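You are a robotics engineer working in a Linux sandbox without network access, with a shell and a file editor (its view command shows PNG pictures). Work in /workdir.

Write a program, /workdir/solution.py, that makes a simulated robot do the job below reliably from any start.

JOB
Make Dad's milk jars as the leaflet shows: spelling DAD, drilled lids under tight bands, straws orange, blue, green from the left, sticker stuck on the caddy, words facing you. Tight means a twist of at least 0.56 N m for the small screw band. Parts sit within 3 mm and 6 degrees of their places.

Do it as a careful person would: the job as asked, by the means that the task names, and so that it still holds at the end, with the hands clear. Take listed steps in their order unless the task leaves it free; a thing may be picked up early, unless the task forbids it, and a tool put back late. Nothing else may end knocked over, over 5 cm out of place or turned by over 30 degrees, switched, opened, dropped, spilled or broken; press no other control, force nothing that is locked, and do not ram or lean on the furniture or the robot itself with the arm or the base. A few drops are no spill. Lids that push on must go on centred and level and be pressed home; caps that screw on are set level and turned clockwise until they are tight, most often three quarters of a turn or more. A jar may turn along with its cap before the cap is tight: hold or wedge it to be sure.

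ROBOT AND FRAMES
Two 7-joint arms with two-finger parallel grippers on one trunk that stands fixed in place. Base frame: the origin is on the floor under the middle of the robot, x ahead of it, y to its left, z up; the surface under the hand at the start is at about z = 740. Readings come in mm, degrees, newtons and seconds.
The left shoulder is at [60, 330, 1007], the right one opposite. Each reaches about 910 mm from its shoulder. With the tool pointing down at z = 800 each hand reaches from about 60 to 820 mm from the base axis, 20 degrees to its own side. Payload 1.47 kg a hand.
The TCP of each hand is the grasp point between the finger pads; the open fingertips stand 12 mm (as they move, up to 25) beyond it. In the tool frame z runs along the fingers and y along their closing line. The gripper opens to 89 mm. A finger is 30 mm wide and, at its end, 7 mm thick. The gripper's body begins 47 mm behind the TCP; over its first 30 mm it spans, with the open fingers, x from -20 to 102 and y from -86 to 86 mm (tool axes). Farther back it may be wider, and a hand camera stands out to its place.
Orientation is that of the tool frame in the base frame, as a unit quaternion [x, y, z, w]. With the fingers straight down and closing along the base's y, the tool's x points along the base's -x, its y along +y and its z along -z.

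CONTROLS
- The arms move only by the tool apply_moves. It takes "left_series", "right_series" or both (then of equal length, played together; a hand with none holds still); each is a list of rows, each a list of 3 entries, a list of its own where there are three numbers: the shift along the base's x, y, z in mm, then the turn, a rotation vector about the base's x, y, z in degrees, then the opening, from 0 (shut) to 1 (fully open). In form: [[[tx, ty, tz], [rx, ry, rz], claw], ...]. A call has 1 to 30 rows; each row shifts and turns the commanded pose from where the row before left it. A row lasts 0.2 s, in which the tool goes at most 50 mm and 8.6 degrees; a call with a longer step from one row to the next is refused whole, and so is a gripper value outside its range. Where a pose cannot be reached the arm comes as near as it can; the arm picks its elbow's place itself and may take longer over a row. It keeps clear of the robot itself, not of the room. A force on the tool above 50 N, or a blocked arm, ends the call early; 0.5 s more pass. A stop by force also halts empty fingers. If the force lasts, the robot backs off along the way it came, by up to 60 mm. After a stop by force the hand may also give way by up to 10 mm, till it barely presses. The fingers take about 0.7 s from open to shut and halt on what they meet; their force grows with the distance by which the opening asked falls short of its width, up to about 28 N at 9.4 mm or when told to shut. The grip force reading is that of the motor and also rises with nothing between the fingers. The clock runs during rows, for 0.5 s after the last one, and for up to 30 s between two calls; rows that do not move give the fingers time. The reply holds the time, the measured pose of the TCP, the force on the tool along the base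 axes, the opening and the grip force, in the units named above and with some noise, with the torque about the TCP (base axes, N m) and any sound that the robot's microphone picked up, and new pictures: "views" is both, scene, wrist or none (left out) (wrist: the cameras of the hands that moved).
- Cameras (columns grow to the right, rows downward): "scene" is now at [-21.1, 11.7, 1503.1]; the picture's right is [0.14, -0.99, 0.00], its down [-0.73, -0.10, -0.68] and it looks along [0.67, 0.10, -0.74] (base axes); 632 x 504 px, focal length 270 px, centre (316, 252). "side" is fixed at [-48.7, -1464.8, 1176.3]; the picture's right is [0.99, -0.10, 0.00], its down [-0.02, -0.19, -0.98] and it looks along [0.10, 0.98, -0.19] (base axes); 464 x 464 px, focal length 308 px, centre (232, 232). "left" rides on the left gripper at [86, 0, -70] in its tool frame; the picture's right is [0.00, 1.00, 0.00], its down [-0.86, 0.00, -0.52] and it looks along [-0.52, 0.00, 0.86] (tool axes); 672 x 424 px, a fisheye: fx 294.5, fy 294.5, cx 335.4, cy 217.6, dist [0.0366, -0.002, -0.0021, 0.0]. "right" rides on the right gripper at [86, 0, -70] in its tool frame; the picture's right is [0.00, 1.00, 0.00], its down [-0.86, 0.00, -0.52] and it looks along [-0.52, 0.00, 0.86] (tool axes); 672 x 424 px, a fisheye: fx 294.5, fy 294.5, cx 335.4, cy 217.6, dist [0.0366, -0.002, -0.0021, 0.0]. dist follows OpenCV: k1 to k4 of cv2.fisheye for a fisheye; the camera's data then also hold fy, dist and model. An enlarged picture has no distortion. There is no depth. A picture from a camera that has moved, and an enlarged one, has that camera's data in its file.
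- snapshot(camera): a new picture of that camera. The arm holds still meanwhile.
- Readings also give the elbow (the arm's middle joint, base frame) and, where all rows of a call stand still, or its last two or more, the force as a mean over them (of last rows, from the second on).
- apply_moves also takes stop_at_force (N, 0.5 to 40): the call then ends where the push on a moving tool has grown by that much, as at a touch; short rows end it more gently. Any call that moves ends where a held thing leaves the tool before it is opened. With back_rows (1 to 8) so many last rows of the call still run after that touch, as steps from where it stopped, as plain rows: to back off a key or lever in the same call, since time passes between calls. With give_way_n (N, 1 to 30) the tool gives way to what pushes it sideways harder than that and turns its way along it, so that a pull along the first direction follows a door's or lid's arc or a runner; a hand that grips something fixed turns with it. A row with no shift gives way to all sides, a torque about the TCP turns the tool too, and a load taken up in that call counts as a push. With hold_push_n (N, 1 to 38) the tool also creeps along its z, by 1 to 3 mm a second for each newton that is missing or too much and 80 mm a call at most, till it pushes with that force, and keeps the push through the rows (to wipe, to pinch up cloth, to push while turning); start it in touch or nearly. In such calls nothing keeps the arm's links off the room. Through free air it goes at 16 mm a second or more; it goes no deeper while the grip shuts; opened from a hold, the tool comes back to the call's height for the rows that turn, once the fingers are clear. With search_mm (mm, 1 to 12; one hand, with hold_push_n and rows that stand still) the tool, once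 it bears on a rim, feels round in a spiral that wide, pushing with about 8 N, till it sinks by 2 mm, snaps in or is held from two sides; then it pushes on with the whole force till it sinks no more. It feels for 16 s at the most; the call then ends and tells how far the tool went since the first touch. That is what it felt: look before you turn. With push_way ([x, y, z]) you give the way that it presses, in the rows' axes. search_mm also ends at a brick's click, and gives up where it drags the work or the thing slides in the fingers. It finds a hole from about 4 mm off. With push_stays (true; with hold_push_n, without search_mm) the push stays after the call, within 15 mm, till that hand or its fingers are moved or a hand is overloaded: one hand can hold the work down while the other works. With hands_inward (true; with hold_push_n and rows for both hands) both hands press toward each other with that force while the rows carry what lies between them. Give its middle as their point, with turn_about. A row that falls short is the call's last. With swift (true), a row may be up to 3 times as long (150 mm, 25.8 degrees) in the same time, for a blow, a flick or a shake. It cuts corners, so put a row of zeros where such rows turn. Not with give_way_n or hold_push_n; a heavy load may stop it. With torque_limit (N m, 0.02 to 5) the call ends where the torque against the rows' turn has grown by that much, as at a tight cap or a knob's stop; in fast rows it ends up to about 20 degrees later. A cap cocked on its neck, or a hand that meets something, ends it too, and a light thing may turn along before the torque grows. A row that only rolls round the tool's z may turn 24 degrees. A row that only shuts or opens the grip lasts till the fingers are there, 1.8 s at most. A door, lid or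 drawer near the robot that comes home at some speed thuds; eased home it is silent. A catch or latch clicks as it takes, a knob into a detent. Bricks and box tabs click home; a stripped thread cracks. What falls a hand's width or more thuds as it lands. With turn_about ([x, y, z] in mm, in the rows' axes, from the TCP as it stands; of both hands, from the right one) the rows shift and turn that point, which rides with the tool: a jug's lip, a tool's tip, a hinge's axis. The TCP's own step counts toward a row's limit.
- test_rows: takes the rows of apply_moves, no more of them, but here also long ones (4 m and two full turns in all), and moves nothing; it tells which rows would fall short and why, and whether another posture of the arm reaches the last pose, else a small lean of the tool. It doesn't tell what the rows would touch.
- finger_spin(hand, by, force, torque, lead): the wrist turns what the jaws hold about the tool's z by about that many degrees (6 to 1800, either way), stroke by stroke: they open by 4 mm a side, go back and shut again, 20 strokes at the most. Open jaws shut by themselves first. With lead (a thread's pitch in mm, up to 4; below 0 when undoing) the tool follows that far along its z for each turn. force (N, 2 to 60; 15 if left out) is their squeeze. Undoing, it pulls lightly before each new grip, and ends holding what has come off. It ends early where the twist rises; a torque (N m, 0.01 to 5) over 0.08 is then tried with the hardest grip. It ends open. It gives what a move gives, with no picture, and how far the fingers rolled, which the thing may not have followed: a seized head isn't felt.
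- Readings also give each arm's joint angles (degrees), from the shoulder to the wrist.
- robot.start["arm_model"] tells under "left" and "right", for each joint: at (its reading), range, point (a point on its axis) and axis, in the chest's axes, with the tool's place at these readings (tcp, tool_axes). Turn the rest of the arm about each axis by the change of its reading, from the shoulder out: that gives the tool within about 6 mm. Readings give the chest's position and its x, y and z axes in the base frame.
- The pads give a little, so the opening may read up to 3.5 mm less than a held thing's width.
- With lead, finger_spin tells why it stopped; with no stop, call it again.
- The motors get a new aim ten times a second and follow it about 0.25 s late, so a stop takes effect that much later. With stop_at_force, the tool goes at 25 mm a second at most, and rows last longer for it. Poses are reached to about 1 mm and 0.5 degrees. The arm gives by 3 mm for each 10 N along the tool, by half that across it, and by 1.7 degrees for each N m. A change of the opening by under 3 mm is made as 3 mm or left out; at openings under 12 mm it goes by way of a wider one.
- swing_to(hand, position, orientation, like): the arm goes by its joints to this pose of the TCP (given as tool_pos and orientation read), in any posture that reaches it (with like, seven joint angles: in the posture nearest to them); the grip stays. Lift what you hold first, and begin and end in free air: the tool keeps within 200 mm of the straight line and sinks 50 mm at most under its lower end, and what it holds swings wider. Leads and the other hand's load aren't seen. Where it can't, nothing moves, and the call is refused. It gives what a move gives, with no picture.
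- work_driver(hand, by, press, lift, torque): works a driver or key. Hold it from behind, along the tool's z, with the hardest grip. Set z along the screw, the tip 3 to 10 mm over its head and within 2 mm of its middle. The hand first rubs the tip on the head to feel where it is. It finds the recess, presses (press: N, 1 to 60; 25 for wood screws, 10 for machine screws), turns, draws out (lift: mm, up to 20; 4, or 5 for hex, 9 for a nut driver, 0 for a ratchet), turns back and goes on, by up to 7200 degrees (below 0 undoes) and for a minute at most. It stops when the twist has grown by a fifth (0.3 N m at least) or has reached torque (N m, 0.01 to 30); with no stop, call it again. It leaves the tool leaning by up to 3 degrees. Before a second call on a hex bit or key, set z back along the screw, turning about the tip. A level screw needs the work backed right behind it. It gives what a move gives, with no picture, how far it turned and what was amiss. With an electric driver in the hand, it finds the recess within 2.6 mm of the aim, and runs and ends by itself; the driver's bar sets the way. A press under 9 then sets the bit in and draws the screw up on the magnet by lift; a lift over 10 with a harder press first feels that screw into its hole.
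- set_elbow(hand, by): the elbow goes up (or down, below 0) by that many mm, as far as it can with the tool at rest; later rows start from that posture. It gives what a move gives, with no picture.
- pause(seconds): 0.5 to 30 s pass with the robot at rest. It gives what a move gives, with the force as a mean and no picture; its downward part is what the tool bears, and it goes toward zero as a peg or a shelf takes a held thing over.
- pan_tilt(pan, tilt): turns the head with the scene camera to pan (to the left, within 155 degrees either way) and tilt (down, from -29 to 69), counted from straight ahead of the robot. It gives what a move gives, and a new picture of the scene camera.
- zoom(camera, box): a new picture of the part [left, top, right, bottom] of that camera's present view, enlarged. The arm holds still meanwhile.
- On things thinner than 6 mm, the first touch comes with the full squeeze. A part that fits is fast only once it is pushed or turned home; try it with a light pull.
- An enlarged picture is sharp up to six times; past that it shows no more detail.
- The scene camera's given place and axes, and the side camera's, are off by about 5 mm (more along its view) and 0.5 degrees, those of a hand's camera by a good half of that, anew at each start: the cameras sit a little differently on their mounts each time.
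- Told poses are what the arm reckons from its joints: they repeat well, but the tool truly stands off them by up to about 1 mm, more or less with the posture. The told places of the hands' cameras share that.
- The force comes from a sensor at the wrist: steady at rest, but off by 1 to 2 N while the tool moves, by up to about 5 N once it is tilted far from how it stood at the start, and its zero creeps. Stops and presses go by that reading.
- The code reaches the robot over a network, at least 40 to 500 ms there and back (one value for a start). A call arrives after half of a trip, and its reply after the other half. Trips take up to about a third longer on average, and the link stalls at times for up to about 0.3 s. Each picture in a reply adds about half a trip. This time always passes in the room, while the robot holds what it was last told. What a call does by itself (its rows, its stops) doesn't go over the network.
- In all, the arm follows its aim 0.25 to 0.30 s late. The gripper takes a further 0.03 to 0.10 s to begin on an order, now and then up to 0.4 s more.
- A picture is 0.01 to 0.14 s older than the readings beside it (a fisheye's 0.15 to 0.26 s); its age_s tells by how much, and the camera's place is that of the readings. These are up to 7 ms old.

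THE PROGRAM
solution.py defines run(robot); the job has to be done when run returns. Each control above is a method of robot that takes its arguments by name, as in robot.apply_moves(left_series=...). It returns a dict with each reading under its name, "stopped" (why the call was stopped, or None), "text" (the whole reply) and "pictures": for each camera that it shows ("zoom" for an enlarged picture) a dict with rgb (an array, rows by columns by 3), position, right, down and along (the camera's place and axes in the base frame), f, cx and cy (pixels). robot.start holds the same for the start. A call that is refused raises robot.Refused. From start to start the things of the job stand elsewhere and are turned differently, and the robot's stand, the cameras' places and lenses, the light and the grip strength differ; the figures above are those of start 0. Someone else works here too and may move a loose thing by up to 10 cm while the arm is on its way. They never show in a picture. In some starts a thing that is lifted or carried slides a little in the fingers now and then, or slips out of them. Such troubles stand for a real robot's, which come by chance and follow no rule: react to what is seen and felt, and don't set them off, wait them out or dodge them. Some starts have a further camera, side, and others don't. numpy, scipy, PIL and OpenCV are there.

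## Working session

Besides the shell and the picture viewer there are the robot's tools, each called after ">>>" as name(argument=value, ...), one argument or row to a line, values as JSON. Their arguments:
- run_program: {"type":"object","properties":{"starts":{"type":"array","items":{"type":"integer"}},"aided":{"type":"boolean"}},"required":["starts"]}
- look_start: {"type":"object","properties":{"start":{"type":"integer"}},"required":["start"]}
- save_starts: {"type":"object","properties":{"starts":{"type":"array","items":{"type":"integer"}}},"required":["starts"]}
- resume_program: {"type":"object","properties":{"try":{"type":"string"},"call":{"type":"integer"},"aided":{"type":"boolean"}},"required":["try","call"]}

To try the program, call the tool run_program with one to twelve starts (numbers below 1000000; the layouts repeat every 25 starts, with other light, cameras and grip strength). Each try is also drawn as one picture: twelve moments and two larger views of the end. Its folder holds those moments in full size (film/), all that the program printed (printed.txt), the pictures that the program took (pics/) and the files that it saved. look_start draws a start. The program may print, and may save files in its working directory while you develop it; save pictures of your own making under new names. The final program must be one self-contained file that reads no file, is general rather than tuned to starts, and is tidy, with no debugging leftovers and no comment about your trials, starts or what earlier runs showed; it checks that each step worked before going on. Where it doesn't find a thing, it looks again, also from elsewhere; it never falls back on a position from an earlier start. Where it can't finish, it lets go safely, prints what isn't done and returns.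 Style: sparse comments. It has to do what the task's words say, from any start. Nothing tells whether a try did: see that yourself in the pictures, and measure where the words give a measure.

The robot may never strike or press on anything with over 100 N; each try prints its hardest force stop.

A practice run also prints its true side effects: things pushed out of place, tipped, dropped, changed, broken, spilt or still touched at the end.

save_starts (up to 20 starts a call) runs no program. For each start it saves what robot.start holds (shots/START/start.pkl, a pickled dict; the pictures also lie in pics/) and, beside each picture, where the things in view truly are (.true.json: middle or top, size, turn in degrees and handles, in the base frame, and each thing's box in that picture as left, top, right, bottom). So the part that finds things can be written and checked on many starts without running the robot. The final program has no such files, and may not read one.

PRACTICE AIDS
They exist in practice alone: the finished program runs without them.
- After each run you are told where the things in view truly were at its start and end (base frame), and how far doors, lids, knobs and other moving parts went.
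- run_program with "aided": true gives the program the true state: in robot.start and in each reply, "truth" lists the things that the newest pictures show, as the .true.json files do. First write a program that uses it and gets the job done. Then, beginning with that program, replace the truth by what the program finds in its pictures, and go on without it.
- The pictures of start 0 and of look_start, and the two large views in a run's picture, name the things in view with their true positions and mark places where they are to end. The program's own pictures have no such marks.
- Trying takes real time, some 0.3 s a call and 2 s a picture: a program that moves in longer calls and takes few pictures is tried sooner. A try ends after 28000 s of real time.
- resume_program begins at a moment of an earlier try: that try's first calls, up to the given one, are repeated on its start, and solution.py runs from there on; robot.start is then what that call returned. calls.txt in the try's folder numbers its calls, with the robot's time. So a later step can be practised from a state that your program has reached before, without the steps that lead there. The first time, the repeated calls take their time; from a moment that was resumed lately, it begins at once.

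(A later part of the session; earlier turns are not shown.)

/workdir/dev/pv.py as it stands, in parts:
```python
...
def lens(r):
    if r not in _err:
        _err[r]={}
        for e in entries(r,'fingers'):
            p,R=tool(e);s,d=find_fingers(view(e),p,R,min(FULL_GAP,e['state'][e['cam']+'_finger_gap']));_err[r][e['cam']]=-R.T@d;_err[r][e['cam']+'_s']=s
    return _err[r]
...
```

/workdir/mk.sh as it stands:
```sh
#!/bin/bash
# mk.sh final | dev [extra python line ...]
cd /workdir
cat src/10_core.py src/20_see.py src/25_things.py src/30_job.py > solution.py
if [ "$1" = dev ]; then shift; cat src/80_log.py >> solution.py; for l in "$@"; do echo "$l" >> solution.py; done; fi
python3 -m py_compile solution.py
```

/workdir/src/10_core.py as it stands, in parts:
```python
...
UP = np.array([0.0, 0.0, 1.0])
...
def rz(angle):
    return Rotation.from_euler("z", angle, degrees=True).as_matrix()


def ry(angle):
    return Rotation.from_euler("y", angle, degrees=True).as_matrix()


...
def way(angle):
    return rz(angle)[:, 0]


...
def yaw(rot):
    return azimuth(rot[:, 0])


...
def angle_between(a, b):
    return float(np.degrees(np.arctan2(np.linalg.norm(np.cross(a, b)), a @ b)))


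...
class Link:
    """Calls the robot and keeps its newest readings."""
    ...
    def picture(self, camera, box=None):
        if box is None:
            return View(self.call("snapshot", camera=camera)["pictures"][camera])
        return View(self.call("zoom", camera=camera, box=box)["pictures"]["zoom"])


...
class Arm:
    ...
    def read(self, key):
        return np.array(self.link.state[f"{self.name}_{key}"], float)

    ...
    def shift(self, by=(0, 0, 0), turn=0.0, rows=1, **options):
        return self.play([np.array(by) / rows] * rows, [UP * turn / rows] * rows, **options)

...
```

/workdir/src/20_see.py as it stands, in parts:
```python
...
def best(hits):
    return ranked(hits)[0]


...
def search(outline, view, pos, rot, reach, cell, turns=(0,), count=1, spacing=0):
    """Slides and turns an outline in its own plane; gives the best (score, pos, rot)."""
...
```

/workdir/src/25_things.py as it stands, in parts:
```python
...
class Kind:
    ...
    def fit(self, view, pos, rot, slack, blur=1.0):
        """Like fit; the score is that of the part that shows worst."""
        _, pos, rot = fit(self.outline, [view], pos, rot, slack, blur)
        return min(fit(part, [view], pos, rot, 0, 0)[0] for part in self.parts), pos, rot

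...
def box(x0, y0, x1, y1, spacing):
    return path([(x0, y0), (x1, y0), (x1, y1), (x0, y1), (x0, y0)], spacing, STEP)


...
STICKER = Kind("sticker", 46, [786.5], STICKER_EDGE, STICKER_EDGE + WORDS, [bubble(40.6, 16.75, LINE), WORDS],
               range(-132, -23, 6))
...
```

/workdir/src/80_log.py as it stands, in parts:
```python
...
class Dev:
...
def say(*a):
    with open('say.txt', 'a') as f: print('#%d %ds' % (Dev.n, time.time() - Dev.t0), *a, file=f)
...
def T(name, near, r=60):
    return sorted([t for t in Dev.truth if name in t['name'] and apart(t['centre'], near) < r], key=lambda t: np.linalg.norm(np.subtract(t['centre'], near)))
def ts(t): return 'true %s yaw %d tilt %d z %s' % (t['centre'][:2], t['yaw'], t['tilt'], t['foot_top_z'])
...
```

View /workdir/pics/m.png

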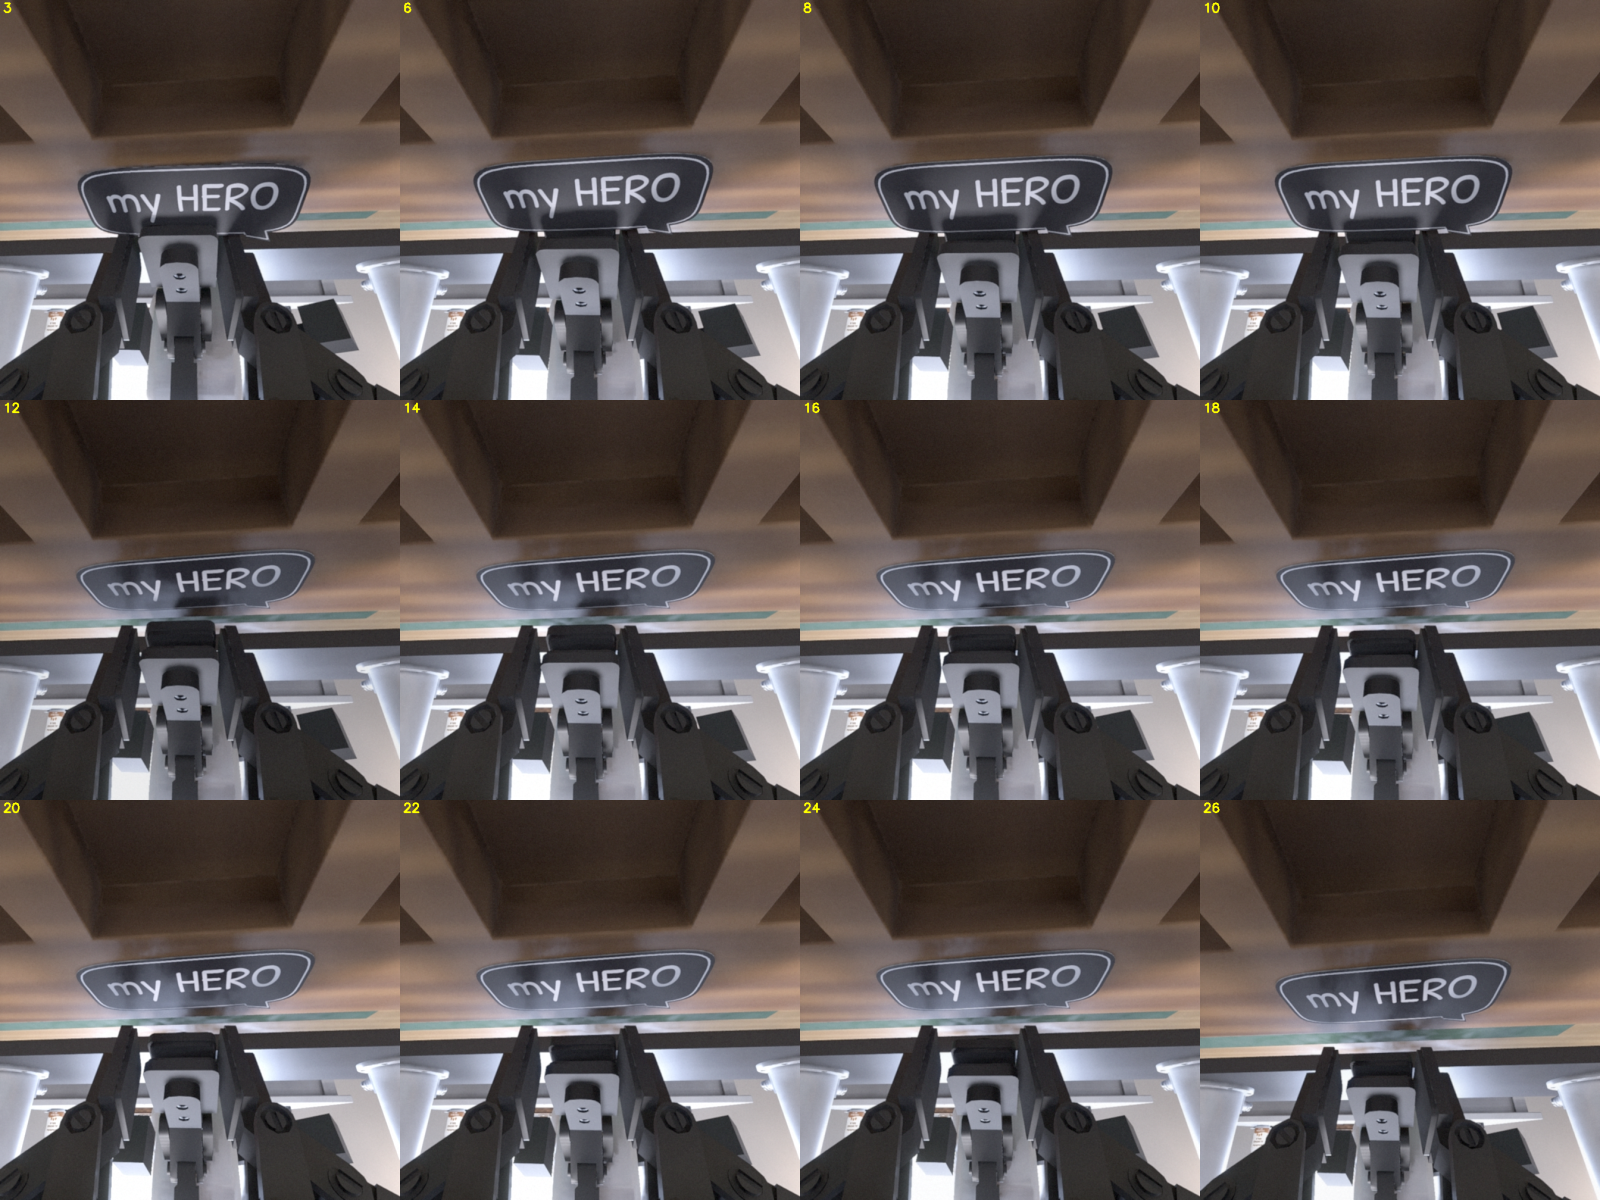

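```bash
cd /workdir && cat > dev/x3.py <<'E'
def run(robot):
    link = Link(robot); L, R = Arm(link, 'left'), Arm(link, 'right'); R.opening = 0; L.opening = 39
    class J: left = L; right = R
    Dev.job = J
    c = np.array([394., -5, 780])
    S = dict(pos=np.array([394., -5, 781.3]), rot=ry(22) @ rz(-90))
    def st(tag):
        v = link.picture('left', L.lens.box(L.rot.T @ (c - L.pos), 60)); t = T('sticker', c)
        far = None
        hits = []
        for tilt in (22, 12, 3):
            rot = ry(tilt) @ rz(-90); pos = np.array([411., -5, 774.5]) - 18 * rot[:, 1]
            _, p, r = search(STICKER.flat, v, pos, rot, 8, 0.6, np.arange(-8, 9, 2))[0]
            hits.append(STICKER.fit(v, p, r, (3, 3, 1, 5, 1, 3), 1.5))
        s, p, r = best(hits)
        e = p + 18 * r[:, 1]; k = (v.origin[2] - 774.5) / (v.origin[2] - e[2]); e = v.origin + k * (e - v.origin)
        say(tag, 'score %.2f far' % s, e[:2], 'yaw %.1f tilt %.1f' % (yaw(r) + 90, angle_between(r[:, 2], UP)), ts(t[0]) if t else None, 'L', L.read('tool_pos'), L.read('contact_force'), 'R', R.read('tool_pos'), R.gap)
    st('start')
    if BACK: L.shift(-BACK * L.rot[:, 0], rows=3); st('stops back')
    R.opening = 6
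    R.shift(3 * UP, rows=2); R.shift(rows=3); st('open')
    for k in range(5):
        R.shift(-3 * R.rot[:, 2], rows=3); st('back %d' % k)
    R.shift(-6 * way(0), rows=3); st('away')
E
./mk.sh dev "$(cat dev/x3.py)" "BACK=1.2"
```

```text
(no output)
```

>>> resume_program(
  try="040_start36",
  call=106,
  aided=true,
)

```text
start 36: the program ran to its end; ended at 207 s after 20 calls; force stops 0; side effects: none; picture: runs/042_start36/film.png
truly, at the start (base frame, mm): oak jar caddy middle [559.0, 34.0, 757.0], turned -169.0 degrees; small mason jar middle [595.0, 320.0, 793.0], turned -90.0 degrees; small drilled lid middle [662.0, -179.0, 759.0], turned -90.0 degrees; striped straw middle [760.0, 300.0, 825.0], turned -90.0 degrees; small mason jar middle [610.0, 227.0, 793.0], turned -90.0 degrees; small drilled lid middle [662.0, -271.0, 759.0], turned -90.0 degrees; striped straw middle [760.0, 420.0, 825.0], turned -90.0 degrees; small mason jar middle [572.0, 497.0, 787.0], turned -1.0 degrees; small drilled lid middle [661.0, -363.0, 759.0], turned -90.0 degrees; striped straw middle [760.0, 360.0, 825.0], turned -90.0 degrees; speech bubble sticker middle [571.0, -254.0, 786.0], turned -90.0 degrees; small screw band middle [749.0, -179.0, 753.0], turned -90.0 degrees; small screw band middle [748.0, -363.0, 753.0], turned -90.0 degrees; small screw band middle [749.0, -271.0, 753.0], turned -90.0 degrees; lid tray middle [657.0, -274.0, 763.0], turned -90.0 degrees
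truly, at the end (base frame, mm): oak jar caddy middle [429.0, -5.0, 757.0], turned -90.0 degrees; small mason jar middle [595.0, 320.0, 793.0], turned -90.0 degrees; small drilled lid middle [662.0, -179.0, 759.0], turned -90.0 degrees; striped straw middle [760.0, 300.0, 825.0], turned -90.0 degrees; small mason jar middle [610.0, 227.0, 793.0], turned -90.0 degrees; small drilled lid middle [662.0, -271.0, 759.0], turned -90.0 degrees; small mason jar middle [572.0, 497.0, 787.0], turned -1.0 degrees; small drilled lid middle [661.0, -363.0, 759.0], turned -90.0 degrees; speech bubble sticker middle [394.0, -6.0, 774.0], turned -89.0 degrees; small screw band middle [749.0, -179.0, 753.0], turned -90.0 degrees; small screw band middle [748.0, -363.0, 753.0], turned -90.0 degrees; small screw band middle [749.0, -271.0, 753.0], turned -90.0 degrees; lid tray middle [657.0, -274.0, 763.0], turned -90.0 degrees
```

```bash
cd /workdir && cut -c1-220 $(ls -d runs/* | tail -1)/say.txt;  ./mk.sh dev "$(cat dev/x3.py)" "BACK=0"
```

```text
#3 11s start score 0.66 far [408.91  -5.25] yaw -0.8 tilt 22.0 true [394.0, -5.0] yaw -90 tilt 22 z [774.0, 790.0] L [372.5   2.5 809.3] [-0.6 -0.2  0.1] R [363.7   1.4 794.6] 0.4
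#5 16s stops back score 0.66 far [409.17  -5.53] yaw -0.8 tilt 21.9 true [394.0, -5.0] yaw -90 tilt 22 z [774.0, 790.0] L [371.4   2.1 809.5] [-0.4 -0.2  0.1] R [363.6   1.4 794.6] 0.4
#8 24s open score 0.75 far [408.54  -5.88] yaw -1.3 tilt 21.0 true [393.0, -5.0] yaw -91 tilt 21 z [774.0, 790.0] L [371.5   2.2 809.5] [-0.3 -0.2  0.1] R [364.2   1.5 797.3] 6.2
#10 29s back 0 score 0.80 far [409.36  -6.9 ] yaw -2.1 tilt 24.9 true [393.0, -6.0] yaw -92 tilt 25 z [774.0, 791.0] L [370.9   1.9 809.9] [-2.  -0.5  1.5] R [362.2   1.1 798.4] 6.2
#12 34s back 1 score 0.79 far [409.48  -6.38] yaw -1.9 tilt 25.2 true [393.0, -6.0] yaw -92 tilt 25 z [774.0, 791.0] L [371.5   2.1 809.4] [-0.4 -0.3  0. ] R [359.    1.3 800. ] 6.2
#14 38s back 2 score 0.61 far [411.32  -6.12] yaw 1.2 tilt 0.1 true [394.0, -6.0] yaw -89 tilt 0 z [774.0, 775.0] L [371.5   2.1 809.5] [-0.3 -0.3  0. ] R [355.8   1.4 801.2] 6.2
#16 42s back 3 score 0.61 far [411.33  -6.13] yaw 1.3 tilt 0.1 true [394.0, -6.0] yaw -89 tilt 0 z [774.0, 775.0] L [371.5   2.1 809.5] [-0.4 -0.2  0. ] R [352.6   1.4 802.1] 5.9
#18 45s back 4 score 0.61 far [411.31  -6.13] yaw 1.3 tilt 0.1 true [394.0, -6.0] yaw -89 tilt 0 z [774.0, 775.0] L [371.5   2.1 809.5] [-0.4 -0.2  0. ] R [350.7   1.2 803.4] 5.9
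#20 48s away score 0.67 far [411.31  -6.12] yaw 1.3 tilt 0.2 true [394.0, -6.0] yaw -89 tilt 0 z [774.0, 775.0] L [371.5   2.1 809.5] [-0.3 -0.3  0. ] R [344.1   1.8 803.5] 5.9
```

>>> resume_program(
  try="040_start46",
  call=92,
  aided=true,
)

```text
start 46: the program ran to its end; ended at 171 s after 18 calls; force stops 0; side effects: none; picture: runs/043_start46/film.png
truly, at the start (base frame, mm): oak jar caddy middle [535.0, 43.0, 757.0], turned -169.0 degrees; small mason jar middle [582.0, 314.0, 793.0], turned -89.0 degrees; small drilled lid middle [660.0, -185.0, 759.0], turned -90.0 degrees; striped straw middle [747.0, 298.0, 825.0], turned -89.0 degrees; small mason jar middle [599.0, 221.0, 793.0], turned -89.0 degrees; small drilled lid middle [660.0, -277.0, 759.0], turned -90.0 degrees; striped straw middle [744.0, 418.0, 825.0], turned -89.0 degrees; small mason jar middle [589.0, 407.0, 793.0], turned -89.0 degrees; small drilled lid middle [660.0, -369.0, 759.0], turned -90.0 degrees; striped straw middle [746.0, 358.0, 825.0], turned -89.0 degrees; speech bubble sticker middle [570.0, -260.0, 786.0], turned -90.0 degrees; small screw band middle [747.0, -185.0, 753.0], turned -90.0 degrees; small screw band middle [747.0, -369.0, 753.0], turned -90.0 degrees; small screw band middle [747.0, -277.0, 753.0], turned -90.0 degrees; jar tray middle [642.0, 315.0, 760.0], turned -89.0 degrees
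truly, at the end (base frame, mm): oak jar caddy middle [428.0, -5.0, 757.0], turned -90.0 degrees; small mason jar middle [582.0, 314.0, 793.0], turned -89.0 degrees; small drilled lid middle [660.0, -185.0, 759.0], turned -90.0 degrees; striped straw middle [747.0, 298.0, 825.0], turned -89.0 degrees; small mason jar middle [599.0, 221.0, 793.0], turned -89.0 degrees; small drilled lid middle [660.0, -277.0, 759.0], turned -90.0 degrees; small mason jar middle [589.0, 407.0, 793.0], turned -89.0 degrees; small drilled lid middle [660.0, -369.0, 759.0], turned -90.0 degrees; speech bubble sticker middle [395.0, -6.0, 774.0], turned -87.0 degrees; small screw band middle [747.0, -185.0, 753.0], turned -90.0 degrees; small screw band middle [747.0, -369.0, 753.0], turned -90.0 degrees; small screw band middle [747.0, -277.0, 753.0], turned -90.0 degrees; lid tray middle [655.0, -280.0, 763.0], turned -90.0 degrees; jar tray middle [642.0, 315.0, 760.0], turned -89.0 degrees
```

```bash
cd /workdir && cut -c1-220 $(ls -d runs/* | tail -1)/say.txt;  ./mk.sh dev "$(cat dev/x3.py)" "BACK=1.2"
```

```text
#3 285s start score 0.72 far [408.89  -3.72] yaw 0.2 tilt 21.8 true [394.0, -5.0] yaw -89 tilt 22 z [774.0, 791.0] L [371.6   0.5 808.9] [-0.8  0.2  0.1] R [365.2   0.  794. ] 0.5
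#6 292s open score 0.78 far [411.55  -4.38] yaw -1.0 tilt 23.8 true [394.0, -6.0] yaw -91 tilt 24 z [774.0, 790.0] L [371.7   0.5 809. ] [-0.3  0.3  0.1] R [365.1   0.2 797.2] 5.5
#8 296s back 0 score 0.83 far [410.68  -4.71] yaw -1.8 tilt 24.8 true [393.0, -6.0] yaw -91 tilt 25 z [774.0, 791.0] L [371.7   0.5 809. ] [-0.5  0.2  0.1] R [362.9   0.1 798.2] 5.5
#10 300s back 1 score 0.82 far [409.97  -4.46] yaw -1.5 tilt 24.6 true [393.0, -6.0] yaw -91 tilt 25 z [774.0, 791.0] L [371.7   0.5 809. ] [-0.4  0.3  0. ] R [359.7  -0.2 799.4] 5.5
#12 304s back 2 score 0.80 far [412.19  -3.69] yaw 1.1 tilt 18.8 true [395.0, -6.0] yaw -87 tilt 0 z [774.0, 775.0] L [371.7   0.5 809. ] [-0.4  0.3  0.1] R [357.2   0.3 801.1] 5.5
#14 306s back 3 score 0.69 far [412.42  -3.77] yaw 2.5 tilt 0.0 true [395.0, -6.0] yaw -87 tilt 0 z [774.0, 775.0] L [371.7   0.5 809. ] [-0.5  0.3  0.3] R [354.3   0.5 802. ] 5.5
#16 309s back 4 score 0.70 far [412.44  -3.79] yaw 2.4 tilt 0.1 true [395.0, -6.0] yaw -87 tilt 0 z [774.0, 775.0] L [371.7   0.5 809. ] [-0.5  0.3  0.1] R [351.5   0.1 803. ] 5.5
#18 311s away score 0.73 far [412.42  -3.78] yaw 2.4 tilt 0.1 true [395.0, -6.0] yaw -87 tilt 0 z [774.0, 775.0] L [371.7   0.5 809. ] [-0.2  0.3  0.1] R [346.2   0.  803.3] 5.5
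```

>>> resume_program(
  try="040_start46",
  call=92,
  aided=true,
)

```text
start 46: the program ran to its end; ended at 173 s after 20 calls; force stops 0; side effects: none; picture: runs/044_start46/film.png
truly, at the start (base frame, mm): oak jar caddy middle [535.0, 43.0, 757.0], turned -169.0 degrees; small mason jar middle [582.0, 314.0, 793.0], turned -89.0 degrees; small drilled lid middle [660.0, -185.0, 759.0], turned -90.0 degrees; striped straw middle [747.0, 298.0, 825.0], turned -89.0 degrees; small mason jar middle [599.0, 221.0, 793.0], turned -89.0 degrees; small drilled lid middle [660.0, -277.0, 759.0], turned -90.0 degrees; striped straw middle [744.0, 418.0, 825.0], turned -89.0 degrees; small mason jar middle [589.0, 407.0, 793.0], turned -89.0 degrees; small drilled lid middle [660.0, -369.0, 759.0], turned -90.0 degrees; striped straw middle [746.0, 358.0, 825.0], turned -89.0 degrees; speech bubble sticker middle [570.0, -260.0, 786.0], turned -90.0 degrees; small screw band middle [747.0, -185.0, 753.0], turned -90.0 degrees; small screw band middle [747.0, -369.0, 753.0], turned -90.0 degrees; small screw band middle [747.0, -277.0, 753.0], turned -90.0 degrees; jar tray middle [642.0, 315.0, 760.0], turned -89.0 degrees
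truly, at the end (base frame, mm): oak jar caddy middle [428.0, -5.0, 757.0], turned -90.0 degrees; small mason jar middle [582.0, 314.0, 793.0], turned -89.0 degrees; small drilled lid middle [660.0, -185.0, 759.0], turned -90.0 degrees; striped straw middle [747.0, 298.0, 825.0], turned -89.0 degrees; small mason jar middle [599.0, 221.0, 793.0], turned -89.0 degrees; small drilled lid middle [660.0, -277.0, 759.0], turned -90.0 degrees; small mason jar middle [589.0, 407.0, 793.0], turned -89.0 degrees; small drilled lid middle [660.0, -369.0, 759.0], turned -90.0 degrees; speech bubble sticker middle [393.0, -6.0, 774.0], turned -87.0 degrees; small screw band middle [747.0, -185.0, 753.0], turned -90.0 degrees; small screw band middle [747.0, -369.0, 753.0], turned -90.0 degrees; small screw band middle [747.0, -277.0, 753.0], turned -90.0 degrees; lid tray middle [655.0, -280.0, 763.0], turned -90.0 degrees; jar tray middle [642.0, 315.0, 760.0], turned -89.0 degrees
```

```bash
cd /workdir && cut -c1-220 $(ls -d runs/* | tail -1)/say.txt
```

```text
#3 10s start score 0.71 far [408.89  -3.72] yaw 0.2 tilt 21.8 true [394.0, -5.0] yaw -89 tilt 22 z [774.0, 791.0] L [371.6   0.5 808.9] [-0.8  0.2  0.1] R [365.2   0.  794. ] 0.5
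#5 14s stops back score 0.72 far [408.58  -3.58] yaw 0.2 tilt 21.8 true [393.0, -5.0] yaw -89 tilt 22 z [774.0, 791.0] L [370.4   0.5 809.7] [-0.3  0.3  0.2] R [365.1   0.  794.1] 0.5
#8 20s open score 0.72 far [408.72  -4.13] yaw -1.0 tilt 25.9 true [392.0, -6.0] yaw -91 tilt 26 z [774.0, 792.0] L [370.4   0.5 809.7] [-0.4  0.2  0.1] R [364.7   0.2 797.2] 5.5
#10 25s back 0 score 0.80 far [408.05  -4.29] yaw -0.9 tilt 26.2 true [391.0, -6.0] yaw -91 tilt 26 z [774.0, 791.0] L [370.6   0.6 809.7] [-0.3  0.4  0. ] R [362.7  -0.1 798.4] 5.5
#12 29s back 1 score 0.83 far [408.15  -4.41] yaw -1.0 tilt 26.4 true [392.0, -6.0] yaw -91 tilt 26 z [774.0, 792.0] L [370.5   0.5 809.7] [-0.3  0.3  0.1] R [360.1  -0.  799.4] 5.5
#14 32s back 2 score 0.83 far [408.07  -3.98] yaw -0.9 tilt 25.8 true [392.0, -6.0] yaw -91 tilt 26 z [774.0, 791.0] L [370.6   0.5 809.8] [-0.5  0.5  0.3] R [357.2   0.8 800.6] 5.5
#16 36s back 3 score 0.70 far [410.1   -3.92] yaw 2.5 tilt 0.3 true [393.0, -6.0] yaw -87 tilt 0 z [774.0, 775.0] L [370.5   0.5 809.7] [-0.5  0.4  0.2] R [355.2   0.2 801.6] 5.5
#18 38s back 4 score 0.71 far [409.99  -3.93] yaw 2.5 tilt 0.3 true [393.0, -6.0] yaw -87 tilt 0 z [774.0, 775.0] L [370.5   0.5 809.7] [-0.4  0.4  0.2] R [351.8   0.3 802.7] 5.5
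#20 40s away score 0.74 far [410.11  -3.94] yaw 2.5 tilt 0.3 true [393.0, -6.0] yaw -87 tilt 0 z [774.0, 775.0] L [370.4   0.5 809.7] [-0.4  0.5  0.2] R [346.3   0.2 803.1] 5.5
```

```bash
cd /workdir && for s in 28 31 36 41 45 46; do echo "== $s"; python3 - <<E
import re
L=open('runs/040_start$s/say.txt').read().split('\n')
step='';o=[]
for l in L:
    if '=====' in l: step=l.split('===== ')[1].split(' time')[0]; o.append('\n  '+step+':')
    m=re.search(r'see caddy .*true \[(.*?)\] yaw (\S+)',l)
    if m: o.append('C(%s|%s)'%(m[1].replace('.0',''),m[2]))
    if 'place_band.lower right' in l or 'place_lid.lower right' in l or 'place_jar.lower left' in l: o.append('z%.0f'%float(re.search(r'\[(.*?)\]',l)[1].split(',')[2]))
    if 'place_straw left' in l: o.append('z%.0f'%float(re.search(r'\[(.*?)\]',l)[1].split(',')[2])+('s' if 'stopped' in l else ''))
    if 'sight_straw straw_axis' in l: o.append('ax')
    if 'fingers rolled' in l: o.append(re.search(r'fingers rolled: (\S+)',l)[1]+' '+str(re.findall(r'at about [\d.]+|torque asked',l)))
    m=re.search(r'slide \[(.*?)\]',l)
    if m and any(abs(float(x))>0 for x in m[1].split()): o.append('slide['+m[1]+']')
    if 'SOUND' in l: o.append(l[-60:])
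print(' '.join(o).replace('\n  ',' | '))
E
done
```

```text
== 28
 | checking the hands' cameras:  | turning the caddy to the front: C(576, 12|32) C(576, 12|32) C(428, -6|-90)  | laying the sticker: C(428, -6|-90)  | pressing the sticker on: C(428, -6|-90)  | jar 1: slide[ 1.23  0.   -1.23] C(428, -6|-90) z840 z822  | jar 2: C(428, -8|-90) z822  | jar 3: slide[1.41 0.   0.01] slide[-1.44  0.   -0.01] C(428, -8|-90) z822  | lid 1: slide[-0.98  0.    0.  ] z867  | lid 2: z869  | lid 3: z867  | band 1: C(428, -8|-90) z866  | tightening band 1: 444.0', ['torque asked']  | band 2: z866  | tightening band 2: 409.0', ['torque asked']  | band 3: z867  | tightening band 3: 349.0', ['torque asked']  | the green straw: ax ax z1010 z993 z920 z910s  | the blue straw: ax z1009 z992 z919 z910s  | the orange straw: ax z1011 z993 z921 z911s  | the last look:
== 31
 | checking the hands' cameras:  | turning the caddy to the front: C(609, -78|-85) C(609, -78|-85) C(428, -6|-90)  | laying the sticker: C(428, -6|-90)  | pressing the sticker on: C(428, -6|-90)  | jar 1: C(428, -6|-90) z822  | jar 2: C(428, -6|-90) z822  | jar 3: C(428, -6|-90) z838 z822  | lid 1: z870  | lid 2: z868  | lid 3: z868  | band 1: C(425, -8|-88) z867  | tightening band 1: 455.0', ['torque asked']  | band 2: z866  | tightening band 2: 490.0', ['torque asked']  | band 3: z866  | tightening band 3: 454.0', ['torque asked']  | the green straw: ax z1011 z992 z920 z910s  | the blue straw: ax ax z1011 z993 z921 z911s  | the orange straw: ax z1011 z992 z921 z910s  | the last look:
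== 36
 | checking the hands' cameras:  | turning the caddy to the front: C(559, 34|-169) C(559, 34|-169) C(429, -5|-90)  | laying the sticker: C(429, -5|-90)  | pressing the sticker on: C(429, -5|-90)  | jar 1: C(429, -5|-90) z822  | jar 2: C(429, -5|-90) z822  | jar 3: C(429, -5|-90) z822  | lid 1: z868  | lid 2: slide[-1.38  0.   -0.01] z866  | lid 3: z869  | band 1: C(429, -5|-90) z866  | tightening band 1: 489.0', ['torque asked']  | band 2: z866  | tightening band 2: 409.0', ['torque asked']  | band 3: z874 z874 z866  | tightening band 3: 529.0', ['torque asked']  | the green straw: ax ax z1011 z994 z922 z911s  | the blue straw: ax z1010 z992 z919 z910s  | the orange straw: ax z1011 z993 z921 z911s  | the last look:
== 41
 | checking the hands' cameras:  | turning the caddy to the front: C(635, 38|-7) C(635, 38|-7) C(427, -5|-90)  | laying the sticker: C(427, -5|-90)  | pressing the sticker on: C(427, -5|-90)  | jar 1: slide[ 2.2  0.  -0. ] slide[-1.43  0.    1.05] C(427, -5|-90) z823  | jar 2: C(427, -5|-90) z822  | jar 3: C(427, -5|-90) z823  | lid 1: z866  | lid 2: z867  | lid 3: z868 z868  | band 1: C(427, -5|-90) z867  | tightening band 1: 489.0', ['torque asked']  | band 2: z866  | tightening band 2: 405.0', ['torque asked']  | band 3: z866  | tightening band 3: 545.0', ['torque asked']  | the green straw: ax z1011 z993 z921 z911s  | the blue straw: ax ax z1010 z992 z920 z910s  | the orange straw: ax ax z1010 z993 z920 z911s  | the last look:
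== 45
 | checking the hands' cameras:  | turning the caddy to the front: C(549, 56|24) C(549, 56|24) C(428, -3|-90)  | laying the sticker: C(428, -3|-90)  | pressing the sticker on: C(428, -3|-90)  | jar 1: slide[0.04 0.   5.21] slide[0.14 0.   2.56] C(428, -3|-90) z830  | jar 2: C(428, -3|-90) z822  | jar 3: C(428, -3|-90) z822  | lid 1: z868  | lid 2: z867  | lid 3: z869  | band 1: C(428, -3|-90) slide[-1.03  0.   -0.37] z873 z872 z872 z873 z872 z873 z872 z865  | tightening band 1: 453.0', ['torque asked']  | band 2: z873 z866  | tightening band 2: 451.0', ['torque asked']  | band 3: z867  | tightening band 3: 457.0', ['torque asked']  | the green straw: ax ax z1011 z993 z921 z911s  | the blue straw: ax ax z1010 z992 z920 z911s  | the orange straw: ax ax z1011 z993 z921 z911s  | the last look:
== 46
 | checking the hands' cameras:  | turning the caddy to the front: C(535, 43|-169) C(535, 43|-169) C(428, -5|-90)  | laying the sticker: C(428, -5|-90)  | pressing the sticker on: C(428, -5|-90)  | jar 1: C(428, -5|-90) z822  | jar 2: C(428, -5|-90) z822  | jar 3: slide[ 1.12  0.   -1.02] C(428, -5|-90) z840 z823  | lid 1: z870  | lid 2: z867  | lid 3: z869  | band 1: C(428, -5|-90) z866  | tightening band 1: 448.0', ['torque asked']  | band 2: z866  | tightening band 2: 491.0', ['torque asked']  | band 3: z874 z866  | tightening band 3: 410.0', ['torque asked']  | the green straw: ax ax z1011 z993 z921 z910s  | the blue straw: ax ax z1010 z992 z920 z910s  | the orange straw: ax ax z1010 z992 z920 z911s  | the last look:
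```

```bash
cd /workdir && sed -n '/===== jar 3/,/===== lid 1/p' runs/040_start31/say.txt | cut -c1-210 | tail -18; sed -n '/===== jar 3/,/===== lid 1/p' runs/040_start46/say.txt | cut -c1-210 | tail -18; sed -n '/===== jar 1/,/===== jar 2/p' runs/040_start28/say.txt | cut -c1-210 | tail -18
```

```text
#261 634s    place_jar.carry left [441.0, 184.7, 835.1] F [0.1, 0.1, -2.0] T [-0.02, -0.01, 0.02] gap 55.2 
#263 637s place_jar.carry held jar [-0.21  0.69 11.6 ] slide [0. 0. 0.] tilt 0.3 pos [440.  184.7 822.6] true [441.0, 185.0] yaw -90 tilt 0 z [765.0, 860.0]
#264 641s    place_jar.carry left [392.7, 184.0, 834.5] F [-0.1, -0.2, -2.0] T [0.03, -0.02, 0.01] gap 55.2 
#266 644s place_jar.carry held jar [-0.21  0.69 11.6 ] slide [0. 0. 0.] tilt 0.3 pos [392.34 184.24 823.4 ] true [393.0, 185.0] yaw -93 tilt 0 z [765.0, 860.0]
#267 647s    place_jar.carry left [393.1, 183.5, 852.7] F [-0.1, -0.2, -2.2] T [0.02, -0.03, 0.01] gap 55.2 
#269 650s place_jar.carry held jar [-0.21  0.69 11.6 ] slide [0. 0. 0.] tilt 0.3 pos [392.54 184.04 841.  ] true [393.0, 184.0] yaw -93 tilt 0 z [783.0, 878.0]
#270 660s    place_jar.carry left [392.6, 79.5, 852.9] F [-1.4, -0.2, -1.5] T [0.02, -0.05, 0.01] gap 55.2 stopped in row 9 (left hand): the force on the tool changed by as much
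#272 664s place_jar.carry held jar [-0.21  0.69 11.6 ] slide [0. 0. 0.] tilt 0.3 pos [392.74  79.45 840.7 ] true [394.0, 80.0] yaw -93 tilt 0 z [783.0, 878.0]
#273 672s    place_jar.carry left [393.2, -5.2, 852.8] F [-0.1, 0.0, -2.1] T [0.0, -0.03, 0.01] gap 55.2 
#275 675s place_jar.carry held jar [-0.21  0.69 11.6 ] slide [0. 0. 0.] tilt 0.3 pos [392.42  -4.64 841.2 ] true [393.0, -4.0] yaw -93 tilt 0 z [783.0, 878.0]
#276 676s place_jar.see caddy 0.63 [426.79  -5.39 774.51] yaw 0.2 tilt 0.0 true [428.0, -6.0] yaw -90 tilt 0 z [740.0, 774.0]
#277 681s    place_jar.carry left [454.1, -6.3, 852.4] F [-0.1, -0.2, -2.2] T [0.02, -0.03, 0.02] gap 55.2 
#279 684s place_jar.carry held jar [-0.21  0.69 11.6 ] slide [0. 0. 0.] tilt 0.3 pos [453.32  -6.04 841.  ] true [454.0, -6.0] yaw -93 tilt 0 z [783.0, 878.0]
#286 696s    place_jar.lower left [453.9, -5.1, 838.3] F [0.0, -0.1, -2.4] T [0.01, -0.02, 0.01] gap 54.8 stopped in row 6 (left hand): the force on the tool changed by as much
#287 746s    place_jar left [452.3, -7.5, 821.5] F [-5.6, 0.4, 5.1] T [0.06, 0.01, 0.01] gap 54.4 
#287 746s ['chest position: [-0.1, 0.0, 1007.0]', 'chest axes: [[1.0, 0.0, 0.0002], [0.0, 1.0, 0.0], [-0.0002, 0.0, 1.0]]', 'head pan, tilt: [0.0, 49.9]']
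#288 749s    place_jar.lower left [452.1, -7.4, 821.5] F [0.4, -1.1, -1.4] T [0.0, -0.06, 0.0] gap 54.4 stopped in row 2 (left hand): the force on the tool changed by as much
#291 754s ===== lid 1 time 441.6
#228 672s place_jar.carry held jar [-0.2   0.21 11.1 ] slide [0. 0. 0.] tilt 0.1 pos [440.63 221.32 822.3 ] true [440.0, 221.0] yaw -88 tilt 0 z [763.0, 858.0]
#229 678s    place_jar.carry left [394.0, 185.9, 834.6] F [0.0, 0.9, -1.7] T [-0.13, 0.03, -0.01] gap 54.5 
#231 682s place_jar.carry held jar [-0.2   0.21 11.1 ] slide [0. 0. 0.] tilt 0.1 pos [394.32 185.52 823.7 ] true [394.0, 185.0] yaw -90 tilt 0 z [764.0, 860.0]
#232 684s    place_jar.carry left [394.2, 185.7, 851.9] F [0.0, 0.3, -1.8] T [-0.06, 0.01, 0.0] gap 54.5 
#234 687s place_jar.carry held jar [-0.2   0.21 11.1 ] slide [0. 0. 0.] tilt 0.1 pos [394.12 185.51 840.6 ] true [394.0, 185.0] yaw -90 tilt 0 z [781.0, 877.0]
#235 697s    place_jar.carry left [393.5, 82.2, 852.3] F [-1.1, 0.9, -1.0] T [-0.07, -0.04, 0.0] gap 54.5 stopped in row 9 (left hand): the force on the tool changed by as much
#237 702s place_jar.carry.look jar 0.52 [394.39  82.37 841.66] yaw -1.3 tilt 0.5 true [394.0, 82.0] yaw -90 tilt 0 z [782.0, 877.0]
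#237 702s place_jar.carry held jar [ 0.92  0.21 10.08] slide [ 1.12  0.   -1.02] tilt 0.5 pos [394.62  83.13 841.72] true [394.0, 82.0] yaw -90 tilt 0 z [782.0, 877.0]
#238 711s    place_jar.carry left [394.1, -5.2, 851.1] F [-0.2, 0.5, -1.7] T [-0.08, -0.01, -0.01] gap 54.5 
#240 715s place_jar.carry held jar [ 0.92  0.21 10.08] slide [0. 0. 0.] tilt 0.5 pos [394.45  -3.95 841.01] true [394.0, -6.0] yaw -90 tilt 0 z [781.0, 876.0]
#241 717s place_jar.see caddy 0.65 [427.25  -5.81 773.95] yaw -0.3 tilt 0.0 true [428.0, -5.0] yaw -90 tilt 0 z [740.0, 774.0]
#242 722s    place_jar.carry left [453.2, -7.3, 850.7] F [-0.2, 0.5, -1.6] T [-0.08, -0.02, -0.01] gap 54.5 
#244 726s place_jar.carry held jar [ 0.92  0.21 10.08] slide [0. 0. 0.] tilt 0.5 pos [453.24  -6.54 841.01] true [453.0, -8.0] yaw -90 tilt 0 z [781.0, 876.0]
#252 743s    place_jar.lower left [453.5, -6.4, 840.5] F [-0.5, 2.5, -1.1] T [0.01, 0.0, -0.01] gap 54.5 stopped in row 6 (left hand): the force on the tool changed by as much
#253 754s    place_jar left [452.8, -4.2, 822.7] F [-0.3, 0.6, -1.3] T [-0.08, 0.0, 0.0] gap 54.5 stopped in row 5 (left hand): it sank and bears again, or is held from
#253 754s ['chest axes: [[1.0, 0.0, 0.0], [0.0, 1.0, 0.0], [0.0, 0.0, 1.0]]', 'head pan, tilt: [-0.1, 50.0]', 'stopped in row 5 (left hand): it sank and bears again, or is held from two sides; the commanded pos
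#254 756s    place_jar.lower left [453.2, -4.2, 822.8] F [0.0, 0.7, -1.6] T [-0.1, 0.01, 0.0] gap 54.5 stopped in row 2 (left hand): the force on the tool changed by as much
#257 761s ===== lid 1 time 465.1
#151 396s place_jar.__init__ jar 0.47 [591.21 322.99 805.18] yaw 0.0 tilt 0.0 true [591.0, 321.0] yaw -88 tilt 0 z [746.0, 841.0]
#154 410s    place_jar.carry left [439.7, 322.3, 834.2] F [-0.2, -0.6, -1.9] T [0.1, -0.04, 0.01] gap 54.5 
#156 413s place_jar.carry.look jar 0.46 [439.83 323.1  824.71] yaw -0.1 tilt 1.0 true [440.0, 321.0] yaw -88 tilt 1 z [764.0, 860.0]
#156 413s place_jar.carry held jar [1.15 0.22 9.47] slide [ 1.23  0.   -1.23] tilt 0.8 pos [439.98 323.49 824.53] true [440.0, 321.0] yaw -88 tilt 1 z [764.0, 860.0]
#157 425s    place_jar.carry left [394.2, 182.3, 832.9] F [-0.3, -0.6, -1.6] T [0.09, -0.04, 0.01] gap 54.5 
#159 429s place_jar.carry held jar [1.15 0.22 9.47] slide [0. 0. 0.] tilt 0.8 pos [394.67 183.53 823.52] true [394.0, 180.0] yaw -89 tilt 1 z [763.0, 859.0]
#160 431s    place_jar.carry left [393.8, 182.8, 849.9] F [-0.3, -0.5, -2.1] T [0.08, -0.05, 0.02] gap 54.5 
#162 434s place_jar.carry held jar [1.15 0.22 9.47] slide [0. 0. 0.] tilt 0.8 pos [394.07 183.76 840.21] true [393.0, 180.0] yaw -90 tilt 1 z [780.0, 876.0]
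#163 452s    place_jar.carry left [395.8, -81.6, 851.0] F [-0.3, -0.7, -2.0] T [0.09, -0.04, 0.01] gap 54.5 
#165 455s place_jar.carry held jar [1.15 0.22 9.47] slide [0. 0. 0.] tilt 0.8 pos [395.96 -80.55 841.52] true [395.0, -84.0] yaw -90 tilt 1 z [781.0, 877.0]
#166 457s place_jar.see caddy 0.73 [428.5   -5.47 773.27] yaw 0.1 tilt 0.0 true [428.0, -6.0] yaw -90 tilt 0 z [740.0, 774.0]
#167 462s    place_jar.carry left [454.5, -81.1, 849.7] F [-0.2, -1.0, -1.9] T [0.15, -0.03, 0.02] gap 54.5 
#169 465s place_jar.carry held jar [1.15 0.22 9.47] slide [0. 0. 0.] tilt 0.8 pos [454.67 -80.06 840.52] true [453.0, -83.0] yaw -89 tilt 1 z [780.0, 876.0]
#172 472s    place_jar.lower left [455.5, -79.6, 839.5] F [0.4, 0.3, -1.1] T [0.14, -0.03, 0.01] gap 54.5 stopped in row 6 (left hand): the force on the tool changed by as much
#173 488s    place_jar left [454.2, -80.1, 821.7] F [-0.4, -0.5, -1.6] T [0.1, -0.04, 0.02] gap 54.5 stopped in row 5 (left hand): it sank and bears again, or is held from
#173 488s ['chest axes: [[1.0, 0.0, 0.0], [0.0, 1.0, 0.0], [0.0, 0.0, 1.0]]', 'head pan, tilt: [0.1, 49.9]', 'stopped in row 5 (left hand): it sank and bears again, or is held from two sides; the commanded pose
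#174 491s    place_jar.lower left [454.4, -80.3, 821.7] F [-0.1, -0.8, -1.9] T [0.11, -0.02, 0.02] gap 54.5 stopped in row 3 (left hand): the force on the tool changed by as much
#176 493s ===== jar 2 time 281.1
```

```bash
cd /workdir && python3 - <<'E'
import json
for s in (28,31,36,41,45,46):
    last=None;print('==',s)
    for l in open('runs/040_start%d/log.jsonl'%s):
        e=json.loads(l)
        c=[t for t in e['truth'] if 'caddy' in t['name']]
        if c and e['n']>45:
            k=(c[0]['centre'][:2],c[0]['yaw'])
            if k!=last: print('  ',e['n'],e['step'],e['tag'],k)
            last=k
E
```

```text
== 28
   47 laying the sticker lay_sticker.peel_sticker.examine.see ([428.0, -6.0], -90.0)
   181 jar 2 place_jar.examine_jar ([428.0, -8.0], -90.0)
   392 band 1 place_band.fetch.examine.see ([428.0, -7.0], -90.0)
== 31
   47 laying the sticker lay_sticker.peel_sticker.examine.see ([428.0, -6.0], -90.0)
   292 lid 1 place_lid.fetch.survey.<genexpr>.overview ([425.0, -8.0], -88.0)
== 36
   47 laying the sticker lay_sticker.peel_sticker.examine.see ([429.0, -5.0], -90.0)
   493 band 3 place_band.fetch.examine.see ([429.0, -6.0], -90.0)
   554 the green straw place_straw.take_straw.<genexpr>.overview ([428.0, -6.0], -91.0)
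== 41
   47 laying the sticker lay_sticker.peel_sticker.examine.see ([427.0, -5.0], -90.0)
== 45
   47 laying the sticker lay_sticker.peel_sticker.examine.see ([428.0, -3.0], -90.0)
   541 band 3 place_band.fetch.examine.see ([425.0, -5.0], -92.0)
== 46
   47 laying the sticker lay_sticker.peel_sticker.examine.see ([428.0, -5.0], -90.0)
   431 band 2 place_band.fetch.examine.see ([427.0, -6.0], -91.0)
   469 band 3 place_band.fetch.examine.see ([425.0, -6.0], -92.0)
   518 the green straw place_straw.take_straw.<genexpr>.overview ([424.0, -7.0], -92.0)
```

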